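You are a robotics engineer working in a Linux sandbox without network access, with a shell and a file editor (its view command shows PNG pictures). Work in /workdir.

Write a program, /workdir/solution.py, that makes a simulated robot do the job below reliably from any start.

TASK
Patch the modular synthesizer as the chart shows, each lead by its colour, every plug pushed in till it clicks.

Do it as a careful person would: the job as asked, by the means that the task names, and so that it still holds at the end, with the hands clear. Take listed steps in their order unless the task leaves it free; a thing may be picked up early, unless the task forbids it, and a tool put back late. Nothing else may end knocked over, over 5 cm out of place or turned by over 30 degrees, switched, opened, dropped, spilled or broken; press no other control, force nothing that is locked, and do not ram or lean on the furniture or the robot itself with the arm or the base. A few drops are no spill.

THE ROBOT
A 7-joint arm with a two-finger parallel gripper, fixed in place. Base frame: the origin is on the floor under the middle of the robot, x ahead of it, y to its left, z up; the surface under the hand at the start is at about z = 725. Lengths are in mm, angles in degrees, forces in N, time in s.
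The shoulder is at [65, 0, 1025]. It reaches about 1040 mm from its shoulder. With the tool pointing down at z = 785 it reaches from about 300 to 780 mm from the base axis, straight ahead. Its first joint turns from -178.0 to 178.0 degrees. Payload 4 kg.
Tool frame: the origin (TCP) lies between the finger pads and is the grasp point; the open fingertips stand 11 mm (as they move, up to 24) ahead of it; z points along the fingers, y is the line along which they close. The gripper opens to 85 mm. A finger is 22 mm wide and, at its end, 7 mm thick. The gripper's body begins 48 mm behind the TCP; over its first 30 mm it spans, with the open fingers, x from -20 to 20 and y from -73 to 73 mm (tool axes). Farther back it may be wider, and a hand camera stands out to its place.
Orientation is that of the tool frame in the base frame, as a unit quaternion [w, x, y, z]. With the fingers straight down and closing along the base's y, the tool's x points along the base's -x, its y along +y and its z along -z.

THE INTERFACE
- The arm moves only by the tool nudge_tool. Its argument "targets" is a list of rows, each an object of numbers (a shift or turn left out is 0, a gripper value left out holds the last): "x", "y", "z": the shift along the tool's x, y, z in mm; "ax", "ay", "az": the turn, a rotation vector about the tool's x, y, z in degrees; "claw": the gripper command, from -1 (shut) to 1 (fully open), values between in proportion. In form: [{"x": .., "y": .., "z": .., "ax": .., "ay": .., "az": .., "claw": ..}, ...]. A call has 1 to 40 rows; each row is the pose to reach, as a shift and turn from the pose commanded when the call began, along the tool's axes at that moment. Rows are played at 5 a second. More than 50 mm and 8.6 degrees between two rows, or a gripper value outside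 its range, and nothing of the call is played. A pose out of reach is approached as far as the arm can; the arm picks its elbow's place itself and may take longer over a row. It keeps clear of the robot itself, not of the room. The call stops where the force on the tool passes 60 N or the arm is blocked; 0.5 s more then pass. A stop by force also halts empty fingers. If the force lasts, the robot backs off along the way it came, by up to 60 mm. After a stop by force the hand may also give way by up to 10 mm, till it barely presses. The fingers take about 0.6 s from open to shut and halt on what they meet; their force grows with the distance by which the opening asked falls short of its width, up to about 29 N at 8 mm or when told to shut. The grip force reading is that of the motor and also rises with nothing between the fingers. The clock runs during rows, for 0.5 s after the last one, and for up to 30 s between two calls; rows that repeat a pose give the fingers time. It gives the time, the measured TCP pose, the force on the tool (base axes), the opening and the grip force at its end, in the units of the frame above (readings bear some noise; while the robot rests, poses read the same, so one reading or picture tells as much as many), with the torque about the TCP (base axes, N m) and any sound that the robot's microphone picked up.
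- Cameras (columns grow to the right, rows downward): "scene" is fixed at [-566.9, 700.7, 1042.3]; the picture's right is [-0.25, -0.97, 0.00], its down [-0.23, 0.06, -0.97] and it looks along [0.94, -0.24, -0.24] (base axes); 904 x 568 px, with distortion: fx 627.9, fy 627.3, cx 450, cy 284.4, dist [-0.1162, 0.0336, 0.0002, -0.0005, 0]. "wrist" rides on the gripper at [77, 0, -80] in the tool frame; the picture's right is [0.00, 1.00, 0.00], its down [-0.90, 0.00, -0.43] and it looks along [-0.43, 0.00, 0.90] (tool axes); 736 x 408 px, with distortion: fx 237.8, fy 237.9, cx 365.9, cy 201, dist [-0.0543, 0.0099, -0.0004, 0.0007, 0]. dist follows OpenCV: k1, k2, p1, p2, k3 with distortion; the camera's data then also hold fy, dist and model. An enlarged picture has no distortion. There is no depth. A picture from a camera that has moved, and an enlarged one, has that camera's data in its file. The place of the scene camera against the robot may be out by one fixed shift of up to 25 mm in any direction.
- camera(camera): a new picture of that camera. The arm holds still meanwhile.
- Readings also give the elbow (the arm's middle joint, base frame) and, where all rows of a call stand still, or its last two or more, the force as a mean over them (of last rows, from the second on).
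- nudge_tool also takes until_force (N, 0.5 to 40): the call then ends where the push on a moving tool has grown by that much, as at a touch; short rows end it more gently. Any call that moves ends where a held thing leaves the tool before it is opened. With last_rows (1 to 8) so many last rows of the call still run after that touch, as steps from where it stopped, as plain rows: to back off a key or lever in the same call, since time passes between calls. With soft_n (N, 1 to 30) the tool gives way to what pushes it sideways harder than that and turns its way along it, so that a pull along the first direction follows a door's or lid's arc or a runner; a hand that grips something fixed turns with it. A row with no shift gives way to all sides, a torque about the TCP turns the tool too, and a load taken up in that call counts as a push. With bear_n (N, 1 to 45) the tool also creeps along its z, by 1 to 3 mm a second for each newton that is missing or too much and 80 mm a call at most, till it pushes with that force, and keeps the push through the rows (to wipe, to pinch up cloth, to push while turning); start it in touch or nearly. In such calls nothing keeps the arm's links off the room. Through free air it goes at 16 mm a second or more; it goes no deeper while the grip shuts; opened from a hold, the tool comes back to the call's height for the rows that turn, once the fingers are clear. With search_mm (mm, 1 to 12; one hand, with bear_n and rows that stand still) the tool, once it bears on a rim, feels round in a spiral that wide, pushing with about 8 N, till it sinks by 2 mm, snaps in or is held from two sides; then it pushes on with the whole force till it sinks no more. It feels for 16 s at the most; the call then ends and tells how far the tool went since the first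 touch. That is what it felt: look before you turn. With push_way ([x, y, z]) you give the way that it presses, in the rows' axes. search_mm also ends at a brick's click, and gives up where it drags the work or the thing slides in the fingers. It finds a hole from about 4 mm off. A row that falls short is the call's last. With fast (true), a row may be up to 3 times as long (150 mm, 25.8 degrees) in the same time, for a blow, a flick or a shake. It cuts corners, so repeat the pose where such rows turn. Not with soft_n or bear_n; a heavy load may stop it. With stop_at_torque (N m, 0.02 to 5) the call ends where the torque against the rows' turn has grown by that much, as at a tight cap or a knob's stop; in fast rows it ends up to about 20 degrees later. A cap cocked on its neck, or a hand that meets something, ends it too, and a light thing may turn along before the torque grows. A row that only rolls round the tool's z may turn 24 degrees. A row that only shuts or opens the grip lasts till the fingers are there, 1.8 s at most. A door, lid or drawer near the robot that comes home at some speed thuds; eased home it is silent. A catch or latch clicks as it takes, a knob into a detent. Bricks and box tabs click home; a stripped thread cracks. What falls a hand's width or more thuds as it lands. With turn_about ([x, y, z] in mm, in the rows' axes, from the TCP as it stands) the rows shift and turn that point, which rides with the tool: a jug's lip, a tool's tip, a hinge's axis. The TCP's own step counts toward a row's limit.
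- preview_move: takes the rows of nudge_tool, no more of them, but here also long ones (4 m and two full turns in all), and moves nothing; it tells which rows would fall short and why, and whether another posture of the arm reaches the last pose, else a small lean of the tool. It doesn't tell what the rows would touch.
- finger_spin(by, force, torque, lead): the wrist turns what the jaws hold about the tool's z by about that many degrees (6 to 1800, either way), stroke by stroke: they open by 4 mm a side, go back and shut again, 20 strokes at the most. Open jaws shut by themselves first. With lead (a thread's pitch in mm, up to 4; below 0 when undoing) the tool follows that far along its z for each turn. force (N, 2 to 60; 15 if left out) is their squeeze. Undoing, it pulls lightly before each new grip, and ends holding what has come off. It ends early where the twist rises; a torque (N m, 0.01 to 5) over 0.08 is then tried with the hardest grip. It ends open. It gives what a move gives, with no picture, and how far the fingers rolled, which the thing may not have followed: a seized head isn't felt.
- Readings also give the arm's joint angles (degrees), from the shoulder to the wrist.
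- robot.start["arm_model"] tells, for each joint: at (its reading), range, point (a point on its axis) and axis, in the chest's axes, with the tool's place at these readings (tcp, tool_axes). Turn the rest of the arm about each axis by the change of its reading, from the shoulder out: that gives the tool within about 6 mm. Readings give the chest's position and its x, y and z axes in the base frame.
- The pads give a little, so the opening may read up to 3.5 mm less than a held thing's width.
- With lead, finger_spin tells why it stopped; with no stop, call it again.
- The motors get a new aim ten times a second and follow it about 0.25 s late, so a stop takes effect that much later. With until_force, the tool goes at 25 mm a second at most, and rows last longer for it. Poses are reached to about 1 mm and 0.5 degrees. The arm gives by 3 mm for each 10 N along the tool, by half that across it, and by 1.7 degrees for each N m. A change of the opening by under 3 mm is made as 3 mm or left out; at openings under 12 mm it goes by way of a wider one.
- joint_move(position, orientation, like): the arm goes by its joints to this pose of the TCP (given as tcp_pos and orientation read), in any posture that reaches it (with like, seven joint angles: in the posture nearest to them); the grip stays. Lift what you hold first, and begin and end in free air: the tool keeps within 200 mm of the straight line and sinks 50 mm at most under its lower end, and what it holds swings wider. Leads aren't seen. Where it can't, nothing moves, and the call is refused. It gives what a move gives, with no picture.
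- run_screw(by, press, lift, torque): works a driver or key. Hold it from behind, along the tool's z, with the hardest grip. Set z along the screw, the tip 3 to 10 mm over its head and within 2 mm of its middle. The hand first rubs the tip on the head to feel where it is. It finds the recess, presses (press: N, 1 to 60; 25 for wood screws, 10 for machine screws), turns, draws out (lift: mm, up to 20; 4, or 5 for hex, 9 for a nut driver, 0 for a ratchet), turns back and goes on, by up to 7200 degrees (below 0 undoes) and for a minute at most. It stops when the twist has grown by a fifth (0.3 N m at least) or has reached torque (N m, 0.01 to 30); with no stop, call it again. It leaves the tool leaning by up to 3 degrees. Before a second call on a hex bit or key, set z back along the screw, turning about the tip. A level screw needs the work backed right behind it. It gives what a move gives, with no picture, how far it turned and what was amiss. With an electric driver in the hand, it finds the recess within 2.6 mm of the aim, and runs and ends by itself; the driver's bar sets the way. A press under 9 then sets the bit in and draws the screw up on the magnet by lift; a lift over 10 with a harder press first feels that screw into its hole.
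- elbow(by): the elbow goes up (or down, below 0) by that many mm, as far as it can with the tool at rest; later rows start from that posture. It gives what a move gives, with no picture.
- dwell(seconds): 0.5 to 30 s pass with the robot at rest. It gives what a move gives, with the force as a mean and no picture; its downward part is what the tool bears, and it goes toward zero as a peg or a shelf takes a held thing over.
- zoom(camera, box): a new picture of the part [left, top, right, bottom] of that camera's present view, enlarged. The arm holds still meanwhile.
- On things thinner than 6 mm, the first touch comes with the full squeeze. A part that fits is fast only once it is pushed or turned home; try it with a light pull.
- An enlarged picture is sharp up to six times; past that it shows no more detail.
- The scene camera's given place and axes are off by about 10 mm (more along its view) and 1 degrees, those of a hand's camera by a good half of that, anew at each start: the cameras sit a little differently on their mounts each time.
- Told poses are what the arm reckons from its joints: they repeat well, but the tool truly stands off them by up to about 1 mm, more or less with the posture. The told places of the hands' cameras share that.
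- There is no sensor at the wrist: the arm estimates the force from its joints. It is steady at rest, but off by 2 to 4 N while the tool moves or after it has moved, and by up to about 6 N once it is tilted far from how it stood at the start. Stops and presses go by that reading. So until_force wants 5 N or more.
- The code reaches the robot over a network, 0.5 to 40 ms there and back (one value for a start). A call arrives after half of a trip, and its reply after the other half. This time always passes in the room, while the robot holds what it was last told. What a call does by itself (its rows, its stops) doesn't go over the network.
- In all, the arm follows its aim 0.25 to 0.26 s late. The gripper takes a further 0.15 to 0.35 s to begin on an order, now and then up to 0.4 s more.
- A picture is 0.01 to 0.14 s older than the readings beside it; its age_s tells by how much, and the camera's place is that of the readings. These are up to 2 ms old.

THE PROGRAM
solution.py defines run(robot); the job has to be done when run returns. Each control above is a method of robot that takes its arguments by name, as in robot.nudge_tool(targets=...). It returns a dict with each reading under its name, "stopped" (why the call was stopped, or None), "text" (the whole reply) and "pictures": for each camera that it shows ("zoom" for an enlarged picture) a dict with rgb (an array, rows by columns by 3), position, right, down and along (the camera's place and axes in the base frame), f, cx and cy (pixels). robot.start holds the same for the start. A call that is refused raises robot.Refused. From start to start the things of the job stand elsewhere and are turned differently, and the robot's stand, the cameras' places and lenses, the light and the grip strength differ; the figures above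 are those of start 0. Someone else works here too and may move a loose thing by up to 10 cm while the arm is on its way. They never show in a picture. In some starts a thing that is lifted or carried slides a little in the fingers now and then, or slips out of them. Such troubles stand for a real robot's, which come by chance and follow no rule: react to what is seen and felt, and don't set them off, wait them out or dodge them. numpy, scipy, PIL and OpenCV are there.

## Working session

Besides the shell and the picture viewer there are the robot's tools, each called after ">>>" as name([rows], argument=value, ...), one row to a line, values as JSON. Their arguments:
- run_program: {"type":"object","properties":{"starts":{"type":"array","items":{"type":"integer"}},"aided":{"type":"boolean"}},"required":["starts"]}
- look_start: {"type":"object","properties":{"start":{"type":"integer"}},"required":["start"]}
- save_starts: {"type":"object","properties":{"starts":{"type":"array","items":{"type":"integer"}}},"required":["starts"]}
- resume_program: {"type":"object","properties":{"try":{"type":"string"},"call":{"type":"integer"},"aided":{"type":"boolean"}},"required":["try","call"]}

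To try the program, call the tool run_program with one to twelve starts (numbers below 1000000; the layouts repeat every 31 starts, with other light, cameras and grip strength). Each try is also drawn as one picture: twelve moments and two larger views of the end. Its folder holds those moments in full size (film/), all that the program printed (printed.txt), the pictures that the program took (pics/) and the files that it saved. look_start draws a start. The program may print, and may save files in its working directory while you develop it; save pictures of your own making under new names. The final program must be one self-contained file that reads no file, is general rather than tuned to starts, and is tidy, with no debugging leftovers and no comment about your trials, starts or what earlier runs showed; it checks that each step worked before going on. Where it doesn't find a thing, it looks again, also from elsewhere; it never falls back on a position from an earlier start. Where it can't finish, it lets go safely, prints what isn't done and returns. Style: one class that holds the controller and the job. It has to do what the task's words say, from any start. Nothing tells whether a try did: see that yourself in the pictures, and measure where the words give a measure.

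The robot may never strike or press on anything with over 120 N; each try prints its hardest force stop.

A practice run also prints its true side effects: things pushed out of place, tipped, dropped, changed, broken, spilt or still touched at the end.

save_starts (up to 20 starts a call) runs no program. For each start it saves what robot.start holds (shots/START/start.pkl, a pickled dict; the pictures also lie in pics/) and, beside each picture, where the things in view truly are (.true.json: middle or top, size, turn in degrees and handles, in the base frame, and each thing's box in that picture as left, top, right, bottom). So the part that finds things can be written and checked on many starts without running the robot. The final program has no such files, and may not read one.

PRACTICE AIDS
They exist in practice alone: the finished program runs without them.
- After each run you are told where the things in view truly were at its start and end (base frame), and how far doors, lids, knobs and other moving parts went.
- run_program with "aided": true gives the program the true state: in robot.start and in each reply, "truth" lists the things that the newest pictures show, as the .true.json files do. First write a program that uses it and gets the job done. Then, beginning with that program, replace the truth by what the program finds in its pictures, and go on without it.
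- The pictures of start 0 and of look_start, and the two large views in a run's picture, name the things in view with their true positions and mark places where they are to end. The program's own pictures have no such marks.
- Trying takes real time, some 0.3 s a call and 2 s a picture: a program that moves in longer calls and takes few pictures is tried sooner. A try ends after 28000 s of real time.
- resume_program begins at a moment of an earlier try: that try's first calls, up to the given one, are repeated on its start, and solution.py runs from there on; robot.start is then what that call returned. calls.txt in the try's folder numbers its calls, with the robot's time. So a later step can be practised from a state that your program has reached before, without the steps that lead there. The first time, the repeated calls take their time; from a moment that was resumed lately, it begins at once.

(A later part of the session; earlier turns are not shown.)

```bash
cd /workdir; cat runs/012_start16/log.txt | cut -c1-200; cat runs/012_start0/log.txt | cut -c1-190
```

```text
3 went [49 20 0 95 -8 56 39] [34 22 -19 94 1 56 31] 8.30
6 went [38 21 0 108 -26 39 127] [8 27 -40 107 4 36 100] 13.00
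7 panel 12 0.07 [363.6 435.8 781.0] 54.27 [0.11 0.08 -1.34] [8 27 -40 107 4 36 100]
9 went [57 36 0 80 7 64 84] [44 38 -23 79 22 67 72] 15.20
10 panel 11 0.10 [363.4 439.8 780.7] 54.42 [2.7 -2.3 -0.6] [44 38 -23 79 22 67 72]
12 went [34 23 0 128 90 -22 18] [72 30 52 130 88 -48 18] 19.20
13 panel 12 0.11 [361.6 439.4 780.6] 54.49 [1.3 -3.0 -1.1] [72 30 52 130 88 -48 18]
16 went [73 22 0 105 25 43 -127] [29 43 -74 103 67 73 -161] 30.30
17 panel 12 0.14 [359.1 439.4 780.3] 54.24 [-0.1 -5.3 -1.9] [29 43 -74 103 67 73 -161]
18 elbow [29 43 -74 103 67 73 -161] [56 24 -24 104 38 47 -138] 2.60 0.75
20 went [54 36 0 80 -7 64 -86] [35 41 -34 79 16 65 -104] 34.90
21 panel 13 0.15 [358.8 439.2 780.7] 54.15 [-0.2 -5.6 -2.4] [35 41 -34 79 16 65 -104]
23 went [55 9 0 118 5 11 -6] [15 14 -48 116 50 17 -48] 38.90
24 chart [126.7 134.7] [-10.2 60.7] [0.07 1.22 1.28 1.44]
26 went [80 20 0 88 38 56 -14] [49 27 -48 87 60 70 -28] 41.00
27 chart [75.8 144.3] [-10.3 60.0] [0.06 0.80 1.28 1.39]
29 went [36 21 0 80 -27 59 -37] [5 29 -51 79 4 55 -60] 45.10
30 chart [124.0 130.4] [-9.8 58.8] [2.9 5.2 5.7 6.8]
31 elbow [5 29 -51 79 4 55 -60] [15 24 -32 79 -10 56 -50] 1.60 1.24
33 went [55 22 0 85 1 47 -1] [32 26 -34 84 23 50 -17] 49.30
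34 chart [127.3 131.3] [-10.0 59.4] [0.1 1.1 1.2 1.6]
36 went [56 24 0 134 -2 -31 1] [59 24 5 134 3 -32 -4] 51.80
37 chart [125.4 136.6] [-10.1 62.2] [0.05 1.22 1.33 1.49]
39 went [55 16 -0 77 1 60 -1] [59 16 6 78 -2 60 1] 54.60
40 chart [126.8 130.8] [-10.1 59.0] [0.1 1.2 1.3 1.5]
3 went [56 8 0 110 -5 51 23] [60 8 6 110 -7 51 25] 9.20
6 went [48 9 0 124 -22 31 109] [43 9 -6 124 -20 31 107] 14.00
7 panel 12 0.10 [257.3 410.2 781.0] 47.54 [0.09 0.07 -1.10] [43 9 -6 124 -20 31 107]
9 went [65 17 0 115 8 37 69] [74 17 12 115 2 37 76] 15.60
10 panel 12 0.11 [257.9 408.0 780.9] 47.61 [-0.7 2.3 -0.9] [74 17 12 115 2 37 76]
11 panel 12 0.11 [257.9 408.0 780.9] 47.63 [-0.7 2.3 -0.9] [74 17 12 115 2 37 76]
14 went [120 24 43 110 5 44 -129] [87 19 -2 110 28 49 -151] 23.70
15 panel 12 0.10 [260.0 408.4 780.9] 47.58 [1.0 3.3 -0.0] [87 19 -2 110 28 49 -151]
17 went [62 27 -0 97 -8 55 -100] [54 27 -11 97 -2 54 -105] 25.80
18 panel 11 0.13 [260.0 408.4 780.8] 47.58 [0.9 3.4 0.0] [54 27 -11 97 -2 54 -105]
20 went [65 -2 -0 128 32 15 -19] [47 -1 -18 127 30 15 -16] 30.00
21 chart [47.4 182.3] [-9.0 61.8] [0.04 0.04 0.05 0.05]
21 chart leads {'white': [(0, 0), (1, 0)], 'green': [(1, 1), (3, 0)], 'yellow': [(1, 2), (2, 0)], 'red': [(2, 1), (4, 0)], 'blue': [(3, 1), (5, 1)], 'purple': [(3, 2), (4, 1)], 'orange': [(4
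23 went [85 17 0 93 40 62 -24] [68 19 -23 92 48 66 -30] 32.10
24 chart [47.5 177.9] [-9.1 59.6] [0.03 0.04 0.04 0.05]
24 chart leads {'white': [(0, 0), (1, 0)], 'green': [(1, 1), (3, 0)], 'yellow': [(1, 2), (2, 0)], 'red': [(2, 1), (4, 0)], 'blue': [(3, 1), (5, 1)], 'purple': [(3, 2), (4, 1)], 'orange': [(4
26 went [38 6 0 118 6 45 -24] [30 6 -9 118 7 44 -25] 35.00
29 went [93 22 -0 97 4 50 -18] [71 25 -32 96 22 53 -33] 39.10
30 ===== white ((0 0) (1 0)) 39.10
32 went [93 21 -0 101 4 47 -18] [70 25 -32 100 22 50 -34] 41.00
35 in sight white (0.51 0.50 0.38 0.37 0.36) ((0.78 False [-239.5 -22.6 2.6] [0.95 0.30 0.07]) (0.74 False [-227.9 -59.2 3.5] [0.95 0.31 0.06]))
35 costs (128.48 105.94) (0.00 0.00)
37 went [77 52 -0 60 -16 87 -2] [63 56 -33 59 8 86 -17] 44.80
38 confirm [0.71 0.70] [-227.8 -58.7 6.0] [0.95 0.30 0.00]
39 elbow [63 56 -33 59 8 86 -17] [70 53 -14 59 -6 86 -8] 1.90 0.75
40 plan 76.42 30 [117 86 18 34 23 105 -136] (0 0) 80.00 44.10 [70 48 0 75 -9 64 -27]
42 hover [0.77 0.71 0.70] 0.76 [-227.6 -59.9 5.8] [0.95 0.31 0.00] [120 86 30 27 13 112 -129]
44 at grasp [0.10 -0.03 0.35] [1.3 -2.5 -3.2]
45 shut 11.90 28.70
47 held 0.63 tip [7.6 1.1 46.6] angle 29.90 -0.18 was [7.4 0.0 46.6] 30.03
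48 carry 80.00 43.90 20.36 [121 81 30 39 14 104 -130]
51 held 0.67 tip [7.3 0.6 46.7] angle 29.71 0.62 was [7.6 1.1 46.6] 29.90
52 above [0.3 0.4 8.1] True [0.28 0.10 -0.00] [0.20 0.95 -1.09]
53    move ended stopped in row 8: the force on the tool changed by as much as was asked; the commanded pos 5.84 [-0.4 0.2 1.6] [67 47 -6 76 -5 64 -30]
53 touch [0.8 -0.5 -4.2] [-0.4 0.4 1.5] None
54 push [0.7 -0.1 -8.3] [0.8 -0.6 8.8] None
55 push [0.7 -0.2 -9.2] [2.0 -0.9 12.6] None
56 push [0.7 -0.2 -14.1] [3.7 0.5 9.7] snap
58 INSERTED white (0 0) [67 48 -6 75 -4 63 -30] 71.80
60 ===== white ((1 0)) 73.50
62 went [93 21 -0 101 4 48 -18] [83 22 -14 100 12 48 -25] 75.70
64 in sight white (0.53 0.40 0.39 0.37 0.36) ((0.61 False [-205.0 -2.9 14.2] [-0.53 0.64 0.55]))
64 costs (150.00) (0.00)
67 went [103 32 -0 97 32 46 127] [78 39 -40 96 57 60 109] 83.80
68 confirm [0.64 0.64] [-204.3 -2.6 8.6] [-0.49 0.82 -0.29]
69    preview 19 would fall short: row 16, 17, 18, 19 (row 16: joint 7 at its end (1 is at the shoulder); short by 7.0 mm and 117.0 degrees; another posture of the arm reaches the last pose)
70    preview 17 would fall short: row 12, 13, 14, 15, 16, 17 (row 12: joint 7 at its end (1 is at the shoulder); short by 11.0 mm and 99.0 degrees; another posture of the arm reaches the la
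71 plan 134.15 45 [104 49 0 112 92 33 -97] (1 0) 250.00 106.37 [105 55 0 126 107 65 -9]
74 hover [0.59 0.64 0.64] 0.46 [-204.2 -2.3 8.9] [-0.48 0.83 -0.30] [104 44 -6 110 81 38 -85]
76 at grasp [-0.46 0.00 -0.33] [1.0 -1.9 -0.5]
77 shut 11.90 28.50
79 held 0.62 tip [13.2 0.2 44.9] angle 44.77 0.09 was [13.5 0.0 45.0] 44.85
80 carry 250.00 106.68 35.62 [100 43 -6 110 81 37 -83]
81    move ended stopped in row 18: the arm was blocked (arm near the robot's body); the commanded pose is  111.13 [0.2 -2.4 -0.9] [97 30 -16 112 74 61 -16]
81 NOT ENTERED 11.90
83 set down 59.48 [-277.9 -31.3 29.2] [-0.67 0.74 0.00]
90 ===== white ((1 0)) 116.10
91 elbow [51 75 -72 127 137 71 -104] [81 46 -19 128 160 40 -158] 2.90 0.89
93 went [96 28 0 90 5 52 -21] [66 37 -50 89 39 60 -48] 124.80
95 in sight white (0.38 0.36 0.33 0.33 0.29) ((0.62 False [-287.1 -18.8 9.4] [-0.92 0.13 0.36]))
95 costs (150.00) (0.00)
96 elbow [66 37 -50 89 39 60 -48] [78 31 -28 89 23 54 -36] 2.60 1.04
98 went [77 46 0 70 -24 70 -53] [66 48 -22 69 -7 67 -64] 130.20
99 confirm [0.67 0.60] [-287.1 -18.5 8.4] [-0.95 0.14 -0.28]
100 plan 66.02 30 [76 53 -0 114 61 -36 -6] (1 0) 100.00 64.70 [71 49 -0 74 1 68 -15]
103 hover [0.78 0.68 0.59] 0.57 [-287.1 -18.2 9.6] [-0.95 0.14 -0.29] [56 48 -26 116 60 -18 2]
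105 at grasp [0.04 0.15 -0.13] [2.6 -2.0 1.6]
106 shut 11.90 28.20
108 held 0.49 tip [7.4 0.7 46.4] angle 29.58 0.53 was [7.6 -0.0 46.4] 29.63
109 carry 100.00 64.75 24.56 [57 50 -28 113 60 -15 2]
113 held 0.56 tip [7.0 0.1 46.3] angle 29.25 0.05 was [7.4 0.7 46.4] 29.58
114 above [-0.3 0.2 8.3] True [0.18 0.31 -0.00] [0.39 0.85 0.12]
115 touch [0.4 0.3 -7.2] [2.9 -1.0 5.0] None
116 push [0.4 0.3 -9.5] [3.0 -1.4 15.3] None
117 push [0.2 0.6 -13.6] [1.8 0.4 14.3] snap
119 INSERTED white (1 0) [51 56 -42 74 34 74 -38] 157.80
121 ===== yellow ((1 2) (2 0)) 159.70
122 elbow [52 49 -45 66 30 88 -36] [71 42 -1 67 1 82 -16] 2.30 0.71
124 went [79 41 -0 65 0 62 -2] [76 42 -7 65 6 62 -5] 164.00
127 in sight yellow (0.61 0.58) ((0.80 False [-241.4 144.2 1.3] [0.97 -0.25 0.06]))
127 costs (150.00) (0.00)
129 went [100 47 0 79 40 54 -11] [103 47 4 79 37 52 -9] 167.80
130 confirm [0.68 0.74] [-241.6 144.3 6.0] [0.97 -0.25 -0.01]
131 TURN ROUND 54.75 -105 [74 61 -0 64 -16 46 59]
133 hover [0.81 0.68 0.74] 0.80 [-241.5 144.9 6.0] [0.97 -0.26 0.00] [63 58 -24 63 11 50 42]
135 at grasp [-0.49 0.16 0.29] [3.5 -0.7 0.7]
136 shut 11.90 29.10
138 held 0.65 tip [-26.0 0.2 15.1] angle -105.05 0.05 was [-25.7 0.0 15.1] -105.32
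139 set down 42.62 [-253.3 118.9 28.4] [0.54 0.84 -0.00]
144 ===== yellow ((1 2) (2 0)) 189.90
145 elbow [69 75 -36 26 20 89 112] [73 73 -11 26 -3 88 118] 1.70 0.81
147 went [72 59 0 30 -11 92 95] [70 59 -8 30 -5 92 93] 193.70
150 in sight yellow (0.38 0.37) ()
150 costs () ()
152 went [72 48 -0 50 -11 77 68] [71 48 -1 50 -10 78 67] 196.20
155 in sight yellow (0.62 0.47) ()
155 costs () ()
157 went [82 24 -0 93 -6 53 30] [85 24 5 93 -9 53 32] 199.10
160 in sight yellow (0.56 0.49) ()
160 costs () ()
162 went [58 14 -0 108 -5 47 23] [71 14 17 109 -12 47 29] 201.70
163 in sight yellow () ()
163 costs () ()
165 went [92 6 -0 118 -4 44 18] [90 6 -2 119 -4 44 17] 204.90
166 in sight yellow () ()
166 costs () ()
168 went [64 -4 0 128 -4 44 16] [74 -4 10 129 -3 44 14] 207.60
169 in sight yellow () ()
169 costs () ()
171 went [30 10 0 114 -5 45 21] [58 10 33 115 -14 46 31] 210.70
173 in sight yellow (0.29) ()
173 costs () ()
175 went [32 25 -0 91 -4 53 17] [53 27 31 92 -22 56 33] 213.40
179 in sight yellow (0.42 0.34 0.33) ((0.70 True [-250.0 115.2 6.1] [0.79 0.61 0.00]))
179 costs (166.91) (0.99)
180 plan 68.16 30 [106 91 0 21 55 95 -119] (2 0) 80.00 27.89 [61 45 0 83 -8 61 -18]
183 hover [0.68 0.81] 0.61 [-248.9 115.3 6.0] [0.75 0.66 0.00] [115 91 58 19 -2 96 -106]
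185 at grasp [-0.39 -0.05 0.17] [1.0 -2.8 -0.6]
186 shut 11.60 28.80
188 held 0.64 tip [6.4 0.6 48.2] angle 27.10 0.29 was [7.8 0.0 46.8] 30.00
189 elbow [120 87 60 37 -3 82 -102] [113 82 28 36 29 84 -114] 2.20 1.09
190 carry 80.00 26.16 16.43 [113 82 28 36 29 84 -114]
194 held 0.68 tip [8.7 0.3 47.6] angle 32.60 0.08 was [6.4 0.6 48.2] 27.10
195 above [-0.2 0.1 8.0] True [0.44 0.07 0.00] [1.6 0.2 -0.1]
196    move ended stopped in row 8: the force on the tool changed by as much as was asked; the commanded pos 3.10 [3.4 -0.4 -1.7] [57 46 -6 80 -4 65 -20]
196 touch [0.5 -0.8 -6.6] [2.8 1.3 -2.3] None
197 push [0.3 -0.7 -8.8] [4.3 -0.4 10.4] None
198 push [0.4 -0.7 -9.5] [4.8 -0.2 14.3] None
199 push [0.4 -0.9 -10.2] [6.2 -1.3 19.9] None
200 push [0.1 -1.6 -15.0] [4.0 -1.1 14.1] snap
202 INSERTED yellow (2 0) [57 47 -6 79 -4 66 -20] 247.30
204 ===== yellow ((1 2)) 249.00
206 went [80 41 0 66 0 62 -2] [74 42 -12 65 10 63 -8] 251.30
208 in sight yellow (0.57) ((0.75 False [-176.7 24.5 12.8] [-0.16 0.95 -0.25]))
208 costs (155.78) (0.62)
210 went [102 52 -0 61 24 84 -23] [100 52 -4 61 26 85 -24] 254.30
211 confirm [0.81 0.80] [-176.9 24.2 13.3] [-0.10 0.85 -0.51]
212 plan 50.24 35 [108 60 0 90 62 57 -58] (1 2) 180.00 24.57 [100 50 -0 96 40 62 2]
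214 hover [0.85 0.83 0.80] 0.42 [-177.5 24.1 14.6] [-0.11 0.86 -0.51] [115 58 6 84 52 59 -49]
216 at grasp [0.07 -0.17 0.73] [2.3 -2.0 -1.6]
217 shut 11.90 28.70
219 held 0.64 tip [10.8 -0.3 46.7] angle 35.09 -1.12 was [10.8 0.0 46.5] 35.25
220 carry 180.00 24.03 10.83 [112 54 8 92 54 55 -50]
223 held 0.65 tip [11.0 -0.4 47.0] angle 35.08 -1.18 was [10.8 -0.3 46.7] 35.09
223 above [0.1 0.2 12.6] False [0.00 0.00 0.00] [2.9 -0.2 -2.8]
224    move ended stopped in row 10: the force on the tool changed by as much as was asked; the commanded po 4.76 [2.2 -2.8 -4.0] [97 49 -6 96 44 65 -2]
224 touch [-0.5 0.2 -4.8] [3.5 -1.9 -3.6] None
225 push [-0.4 0.2 -8.3] [3.0 -1.8 7.3] None
226 push [-0.5 0.4 -9.6] [3.7 -2.1 13.5] None
227 push [-0.3 0.1 -13.7] [1.5 -1.1 10.1] snap
229 INSERTED yellow (1 2) [97 51 -6 95 45 65 -2] 277.20
231 ===== orange ((4 2) (5 0)) 278.90
233 went [114 15 -0 110 2 44 -8] [78 22 -47 109 25 48 -30] 282.70
239 in sight orange (0.45 0.43 0.40 0.39 0.39) ()
239 costs () ()
241 went [41 4 -0 111 -2 54 7] [24 4 -18 110 0 54 6] 288.20
245 in sight orange (0.66 0.63 0.61 0.59 0.55) ((0.50 False [-128.7 79.5 115.1] [0.72 -0.21 0.66]) (0.57 False [210.7 -62.9 7.0] [0.98 -0.09 0.15]))
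245 costs (150.00 163.85) (0.00 0.14)
247 went [95 47 -0 52 25 95 -11] [87 49 -21 52 39 99 -18] 293.60
248 confirm [0.11 0.49] [-130.6 79.8 113.2] [0.69 -0.14 0.71]
250 went [34 43 0 78 1 84 38] [20 46 -25 77 15 86 25] 298.10
251 confirm [0.79 0.70] [210.9 -63.3 5.4] [-1.00 0.09 -0.00]
252 plan 89.70 45 [-16 62 -34 101 -9 50 130] (4 2) 120.00 34.99 [66 50 -0 87 14 70 -0]
253    move ended stopped in row 15: the arm was blocked (upper arm on something outside); the commanded pos 39.54 [1.7 0.6 2.7] [-20 61 -49 95 7 61 105]
254 ===== orange ((4 2) (5 0)) 303.20
255 elbow [-20 61 -49 95 7 61 105] [2 49 -10 96 -26 66 136] 2.20 0.74
257 went [77 21 0 85 -0 63 1] [74 21 -4 85 2 62 -1] 310.20
263 in sight orange (0.57 0.57 0.54 0.54 0.53) ()
263 costs () ()
265 went [89 23 -0 94 3 51 -13] [86 24 -5 94 6 51 -16] 313.90
271 in sight orange (0.55 0.48 0.47 0.45 0.44) ()
271 costs () ()
273 went [82 38 0 69 1 62 -5] [80 38 -4 69 4 62 -7] 318.60
277 in sight orange (0.50 0.35 0.31) ()
277 costs () ()
279 went [68 14 0 108 5 47 -23] [71 14 4 109 4 47 -22] 322.10
285 in sight orange (0.64 0.61 0.58 0.56 0.55) ()
285 costs () ()
287 went [92 6 -0 118 -4 44 18] [77 7 -16 118 -1 45 15] 326.70
293 in sight orange (0.56 0.53 0.50 0.47 0.46) ()
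293 costs () ()
295 went [64 -4 0 128 -4 44 16] [61 -4 -3 129 -4 44 16] 330.90
299 in sight orange (0.68 0.59 0.59 0.55 0.52) ((0.78 True [210.5 -63.0 5.9] [-1.00 0.10 0.00]) (0.79 True [206.6 -100.8 5.9] [-1.00 0.10 0.00]))
299 costs (92.63 94.03) (0.00 0.00)
300 plan 92.63 45 [-16 62 -34 101 -9 50 130] (4 2) 120.00 34.68 [66 50 -0 87 14 70 -0]
302 hover [0.82 0.78] 0.80 [211.1 -63.1 5.6] [-1.00 0.10 0.00] [1 51 -3 99 -35 66 153]
304 at grasp [0.37 -0.62 0.14] [1.6 -2.0 0.7]
305 shut 11.90 29.30
307 held 0.58 tip [15.6 0.3 43.9] angle 44.99 0.17 was [15.6 0.0 43.9] 44.93
308 carry 120.00 34.65 19.28 [3 50 -4 102 -36 64 153]
312 held 0.53 tip [15.8 0.1 44.0] angle 44.96 -0.20 was [15.6 0.3 43.9] 44.99
312 above [0.4 -0.3 12.1] False [0.00 0.00 0.00] [1.20 -0.05 0.23]
313 touch [0.6 -0.4 -7.3] [1.5 2.0 2.8] None
314 push [0.9 -0.2 -14.1] [2.4 1.6 6.0] snap
316 INSERTED orange (4 2) [78 51 20 87 1 69 12] 357.20
318 ===== orange ((5 0)) 359.30
320 went [86 10 0 108 2 51 -10] [83 10 -3 108 3 50 -11] 362.60
326 in sight orange (0.54 0.52 0.49 0.49 0.49) ()
326 costs () ()
328 went [43 3 0 125 7 42 -30] [59 3 17 126 5 41 -27] 368.20
330 in sight orange (0.58 0.55 0.51 0.51 0.50) ((0.79 True [151.5 -117.0 5.9] [0.98 0.22 0.00]))
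330 costs (132.43) (0.68)
331 plan 64.93 35 [90 59 -0 122 -120 -55 -1] (5 0) 0.00 31.38 [21 41 0 111 -60 47 -6]
334 hover [0.18 0.79] 0.19 [151.1 -117.9 6.0] [0.98 0.22 0.00] [92 52 -2 121 54 60 -174]
335 ===== orange ((5 0)) 376.80
337 went [65 3 -0 125 15 50 -86] [61 3 -4 125 15 50 -86] 380.30
339 in sight orange (0.64 0.61 0.58 0.53 0.42) ((0.84 False [158.7 -116.5 4.2] [0.99 -0.03 -0.10]))
339 costs (175.58) (0.66)
341 went [13 38 -0 97 -17 74 67] [3 40 -16 96 -8 72 58] 385.30
342 confirm [0.79 0.81] [158.8 -116.3 6.3] [1.00 -0.02 -0.06]
343 plan 93.39 30 [88 61 0 117 -126 -59 -12] (5 0) 0.00 5.98 [23 39 0 114 -61 41 -8]
346 hover [0.87 0.80 0.82] 0.75 [158.8 -117.2 6.3] [1.00 -0.04 -0.09] [103 54 16 118 38 55 -175]
348 at grasp [0.13 -0.50 0.14] [0.8 -0.7 -1.6]
349 shut 6.70 28.50
352 ===== orange ((5 0)) 400.90
353 elbow [116 58 36 119 21 46 -156] [104 53 20 118 36 52 -172] 1.50 1.46
355 went [63 3 0 125 14 51 -84] [133 40 111 127 -35 64 -18] 410.10
357 in sight orange (0.63 0.62 0.62 0.54 0.43) ((0.85 False [175.7 -120.6 4.6] [0.96 -0.26 -0.11]))
357 costs (149.38) (0.45)
358 elbow [133 40 111 127 -35 64 -18] [133 40 111 127 -35 64 -18] 1.80 1.61
360 went [17 32 0 102 -14 69 31] [51 41 54 103 -37 83 59] 415.50
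361 confirm [0.76 0.84] [175.3 -120.6 6.9] [0.96 -0.26 -0.09]
362 elbow [51 41 54 103 -37 83 59] [34 33 25 102 -25 73 43] 2.10 1.35
363 plan 81.55 35 [67 57 -14 113 -127 -66 -8] (5 0) 0.00 4.67 [21 41 0 111 -60 47 -6]
366 hover [0.89 0.77 0.84] 0.76 [174.9 -121.2 6.0] [0.96 -0.26 -0.10] [85 50 7 112 36 61 -170]
368 at grasp [0.32 0.18 -0.09] [2.0 1.1 1.1]
369 shut 11.90 28.60
371 held 0.67 tip [9.6 0.8 46.9] angle 35.38 0.21 was [9.2 0.0 46.6] 35.16
372 carry 0.00 4.63 17.85 [96 51 28 116 24 50 -155]
376 held 0.72 tip [11.2 0.8 46.1] angle 39.81 0.61 was [9.6 0.8 46.9] 35.38
377 above [0.5 -0.4 8.4] False [0.00 0.00 0.00] [2.4 -0.2 1.6]
378 touch [-0.6 -0.7 -7.5] [2.0 0.5 4.8] None
379 push [-0.7 -0.5 -10.4] [2.8 -2.4 15.6] None
380 push [-0.7 -0.6 -14.4] [4.4 -0.4 13.9] snap
382 INSERTED orange (5 0) [19 45 2 108 -61 55 -2] 448.40
384 ===== purple ((3 2) (4 1)) 450.10
386 went [35 18 0 105 -3 45 14] [35 18 0 105 -4 46 15] 453.60
389 in sight purple (0.63 0.56) ((0.77 True [225.2 105.4 5.8] [-0.92 0.38 0.00]) (0.76 True [210.9 70.2 5.8] [-0.93 0.38 0.00]))
389 costs (79.03 71.16) (0.00 0.00)
390    preview 18 would fall short: row 13, 14, 15, 16, 17, 18 (row 13: the arm would meet the robot's body; short by 8.0 mm and 4.0 degrees; another posture of the arm reaches the last pose
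391    preview 18 would fall short: row 13, 14, 15, 16, 17, 18 (row 13: the arm would meet the robot's body; short by 5.0 mm and 3.0 degrees; another posture of the arm reaches the last pose
392    preview 18 would fall short: row 14, 15, 16, 17, 18 (row 14: the arm would meet the robot's body; short by 31.0 mm and 16.0 degrees; another posture of the arm reaches the last pose)
393 plan 80.63 40 [10 62 -0 90 123 -62 -31] (4 1) 100.00 40.27 [57 48 0 82 3 70 -2]
396 hover [0.78 0.77] 0.78 [210.7 70.7 5.8] [-0.93 0.38 0.00] [31 63 41 90 103 -93 -24]
398 at grasp [0.14 0.39 0.13] [3.3 -2.4 1.2]
399 shut 11.90 28.60
401 held 0.60 tip [13.0 0.3 45.0] angle 39.91 0.34 was [13.1 0.0 45.0] 40.08
402 elbow [33 62 41 92 102 -91 -24] [20 56 17 91 115 -74 -30] 1.70 0.98
403 carry 130.00 9.96 20.21 [20 56 17 91 115 -74 -30]
407 held 0.73 tip [12.8 -0.2 45.0] angle 39.76 -0.18 was [13.0 0.3 45.0] 39.91
407 above [0.1 -0.4 12.2] False [0.00 0.00 0.00] [1.7 -0.1 -2.7]
408    move ended stopped in row 9: the force on the tool changed by as much as was asked; the commanded pos 6.45 [1.3 -2.6 1.4] [44 57 -48 85 51 86 -22]
408 touch [0.4 -0.6 -3.6] [2.7 -0.5 1.7] None
409 push [0.8 -0.5 -8.5] [3.3 -2.9 7.4] None
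410 push [0.7 -0.0 -9.2] [2.3 -3.5 11.3] None
411 push [0.8 -0.3 -13.9] [0.5 0.4 7.9] snap
413 INSERTED purple (4 1) [44 58 -47 85 51 85 -22] 488.30
415 ===== purple ((3 2)) 490.00
416 elbow [46 50 -50 78 45 97 -17] [64 42 -14 78 25 85 -1] 2.10 1.74
418 went [35 21 -0 102 -3 47 15] [25 21 -13 101 3 46 10] 494.90
420 in sight purple (0.52) ((0.59 False [194.6 6.6 12.1] [0.39 0.92 -0.02]))
420 costs (150.00) (0.00)
422 went [17 31 -0 100 -27 60 -19] [13 32 -5 100 -24 59 -21] 499.00
423 confirm [0.79 0.70] [194.9 7.4 16.3] [0.34 0.72 -0.60]
424 plan 66.74 30 [24 41 -9 136 13 -24 -43] (3 2) 110.00 71.32 [67 41 -0 99 8 51 -7]
426 hover [0.81 0.79 0.69] 0.49 [194.7 7.1 15.8] [0.34 0.72 -0.60] [2 36 -32 134 -18 -14 -6]
428 at grasp [0.23 0.71 -0.58] [1.1 -2.9 0.8]
429 shut 11.90 28.90
431 held 0.64 tip [7.8 0.4 45.6] angle 30.46 0.48 was [7.8 0.0 45.6] 30.52
432 carry 110.00 71.60 29.31 [8 36 -31 134 -22 -15 -7]
435 held 0.62 tip [9.3 0.5 44.9] angle 33.42 0.05 was [7.8 0.4 45.6] 30.46
436 above [-0.4 0.6 7.8] True [0.14 0.44 0.00] [1.9 -0.0 -0.1]
437 touch [1.0 -0.2 -7.9] [4.6 -0.1 2.4] None
438 push [1.0 -0.1 -10.6] [4.3 0.5 15.7] None
439 push [1.0 -0.2 -13.4] [3.9 0.2 16.5] snap
441 INSERTED purple (3 2) [54 45 -21 95 24 60 -20] 523.00
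```

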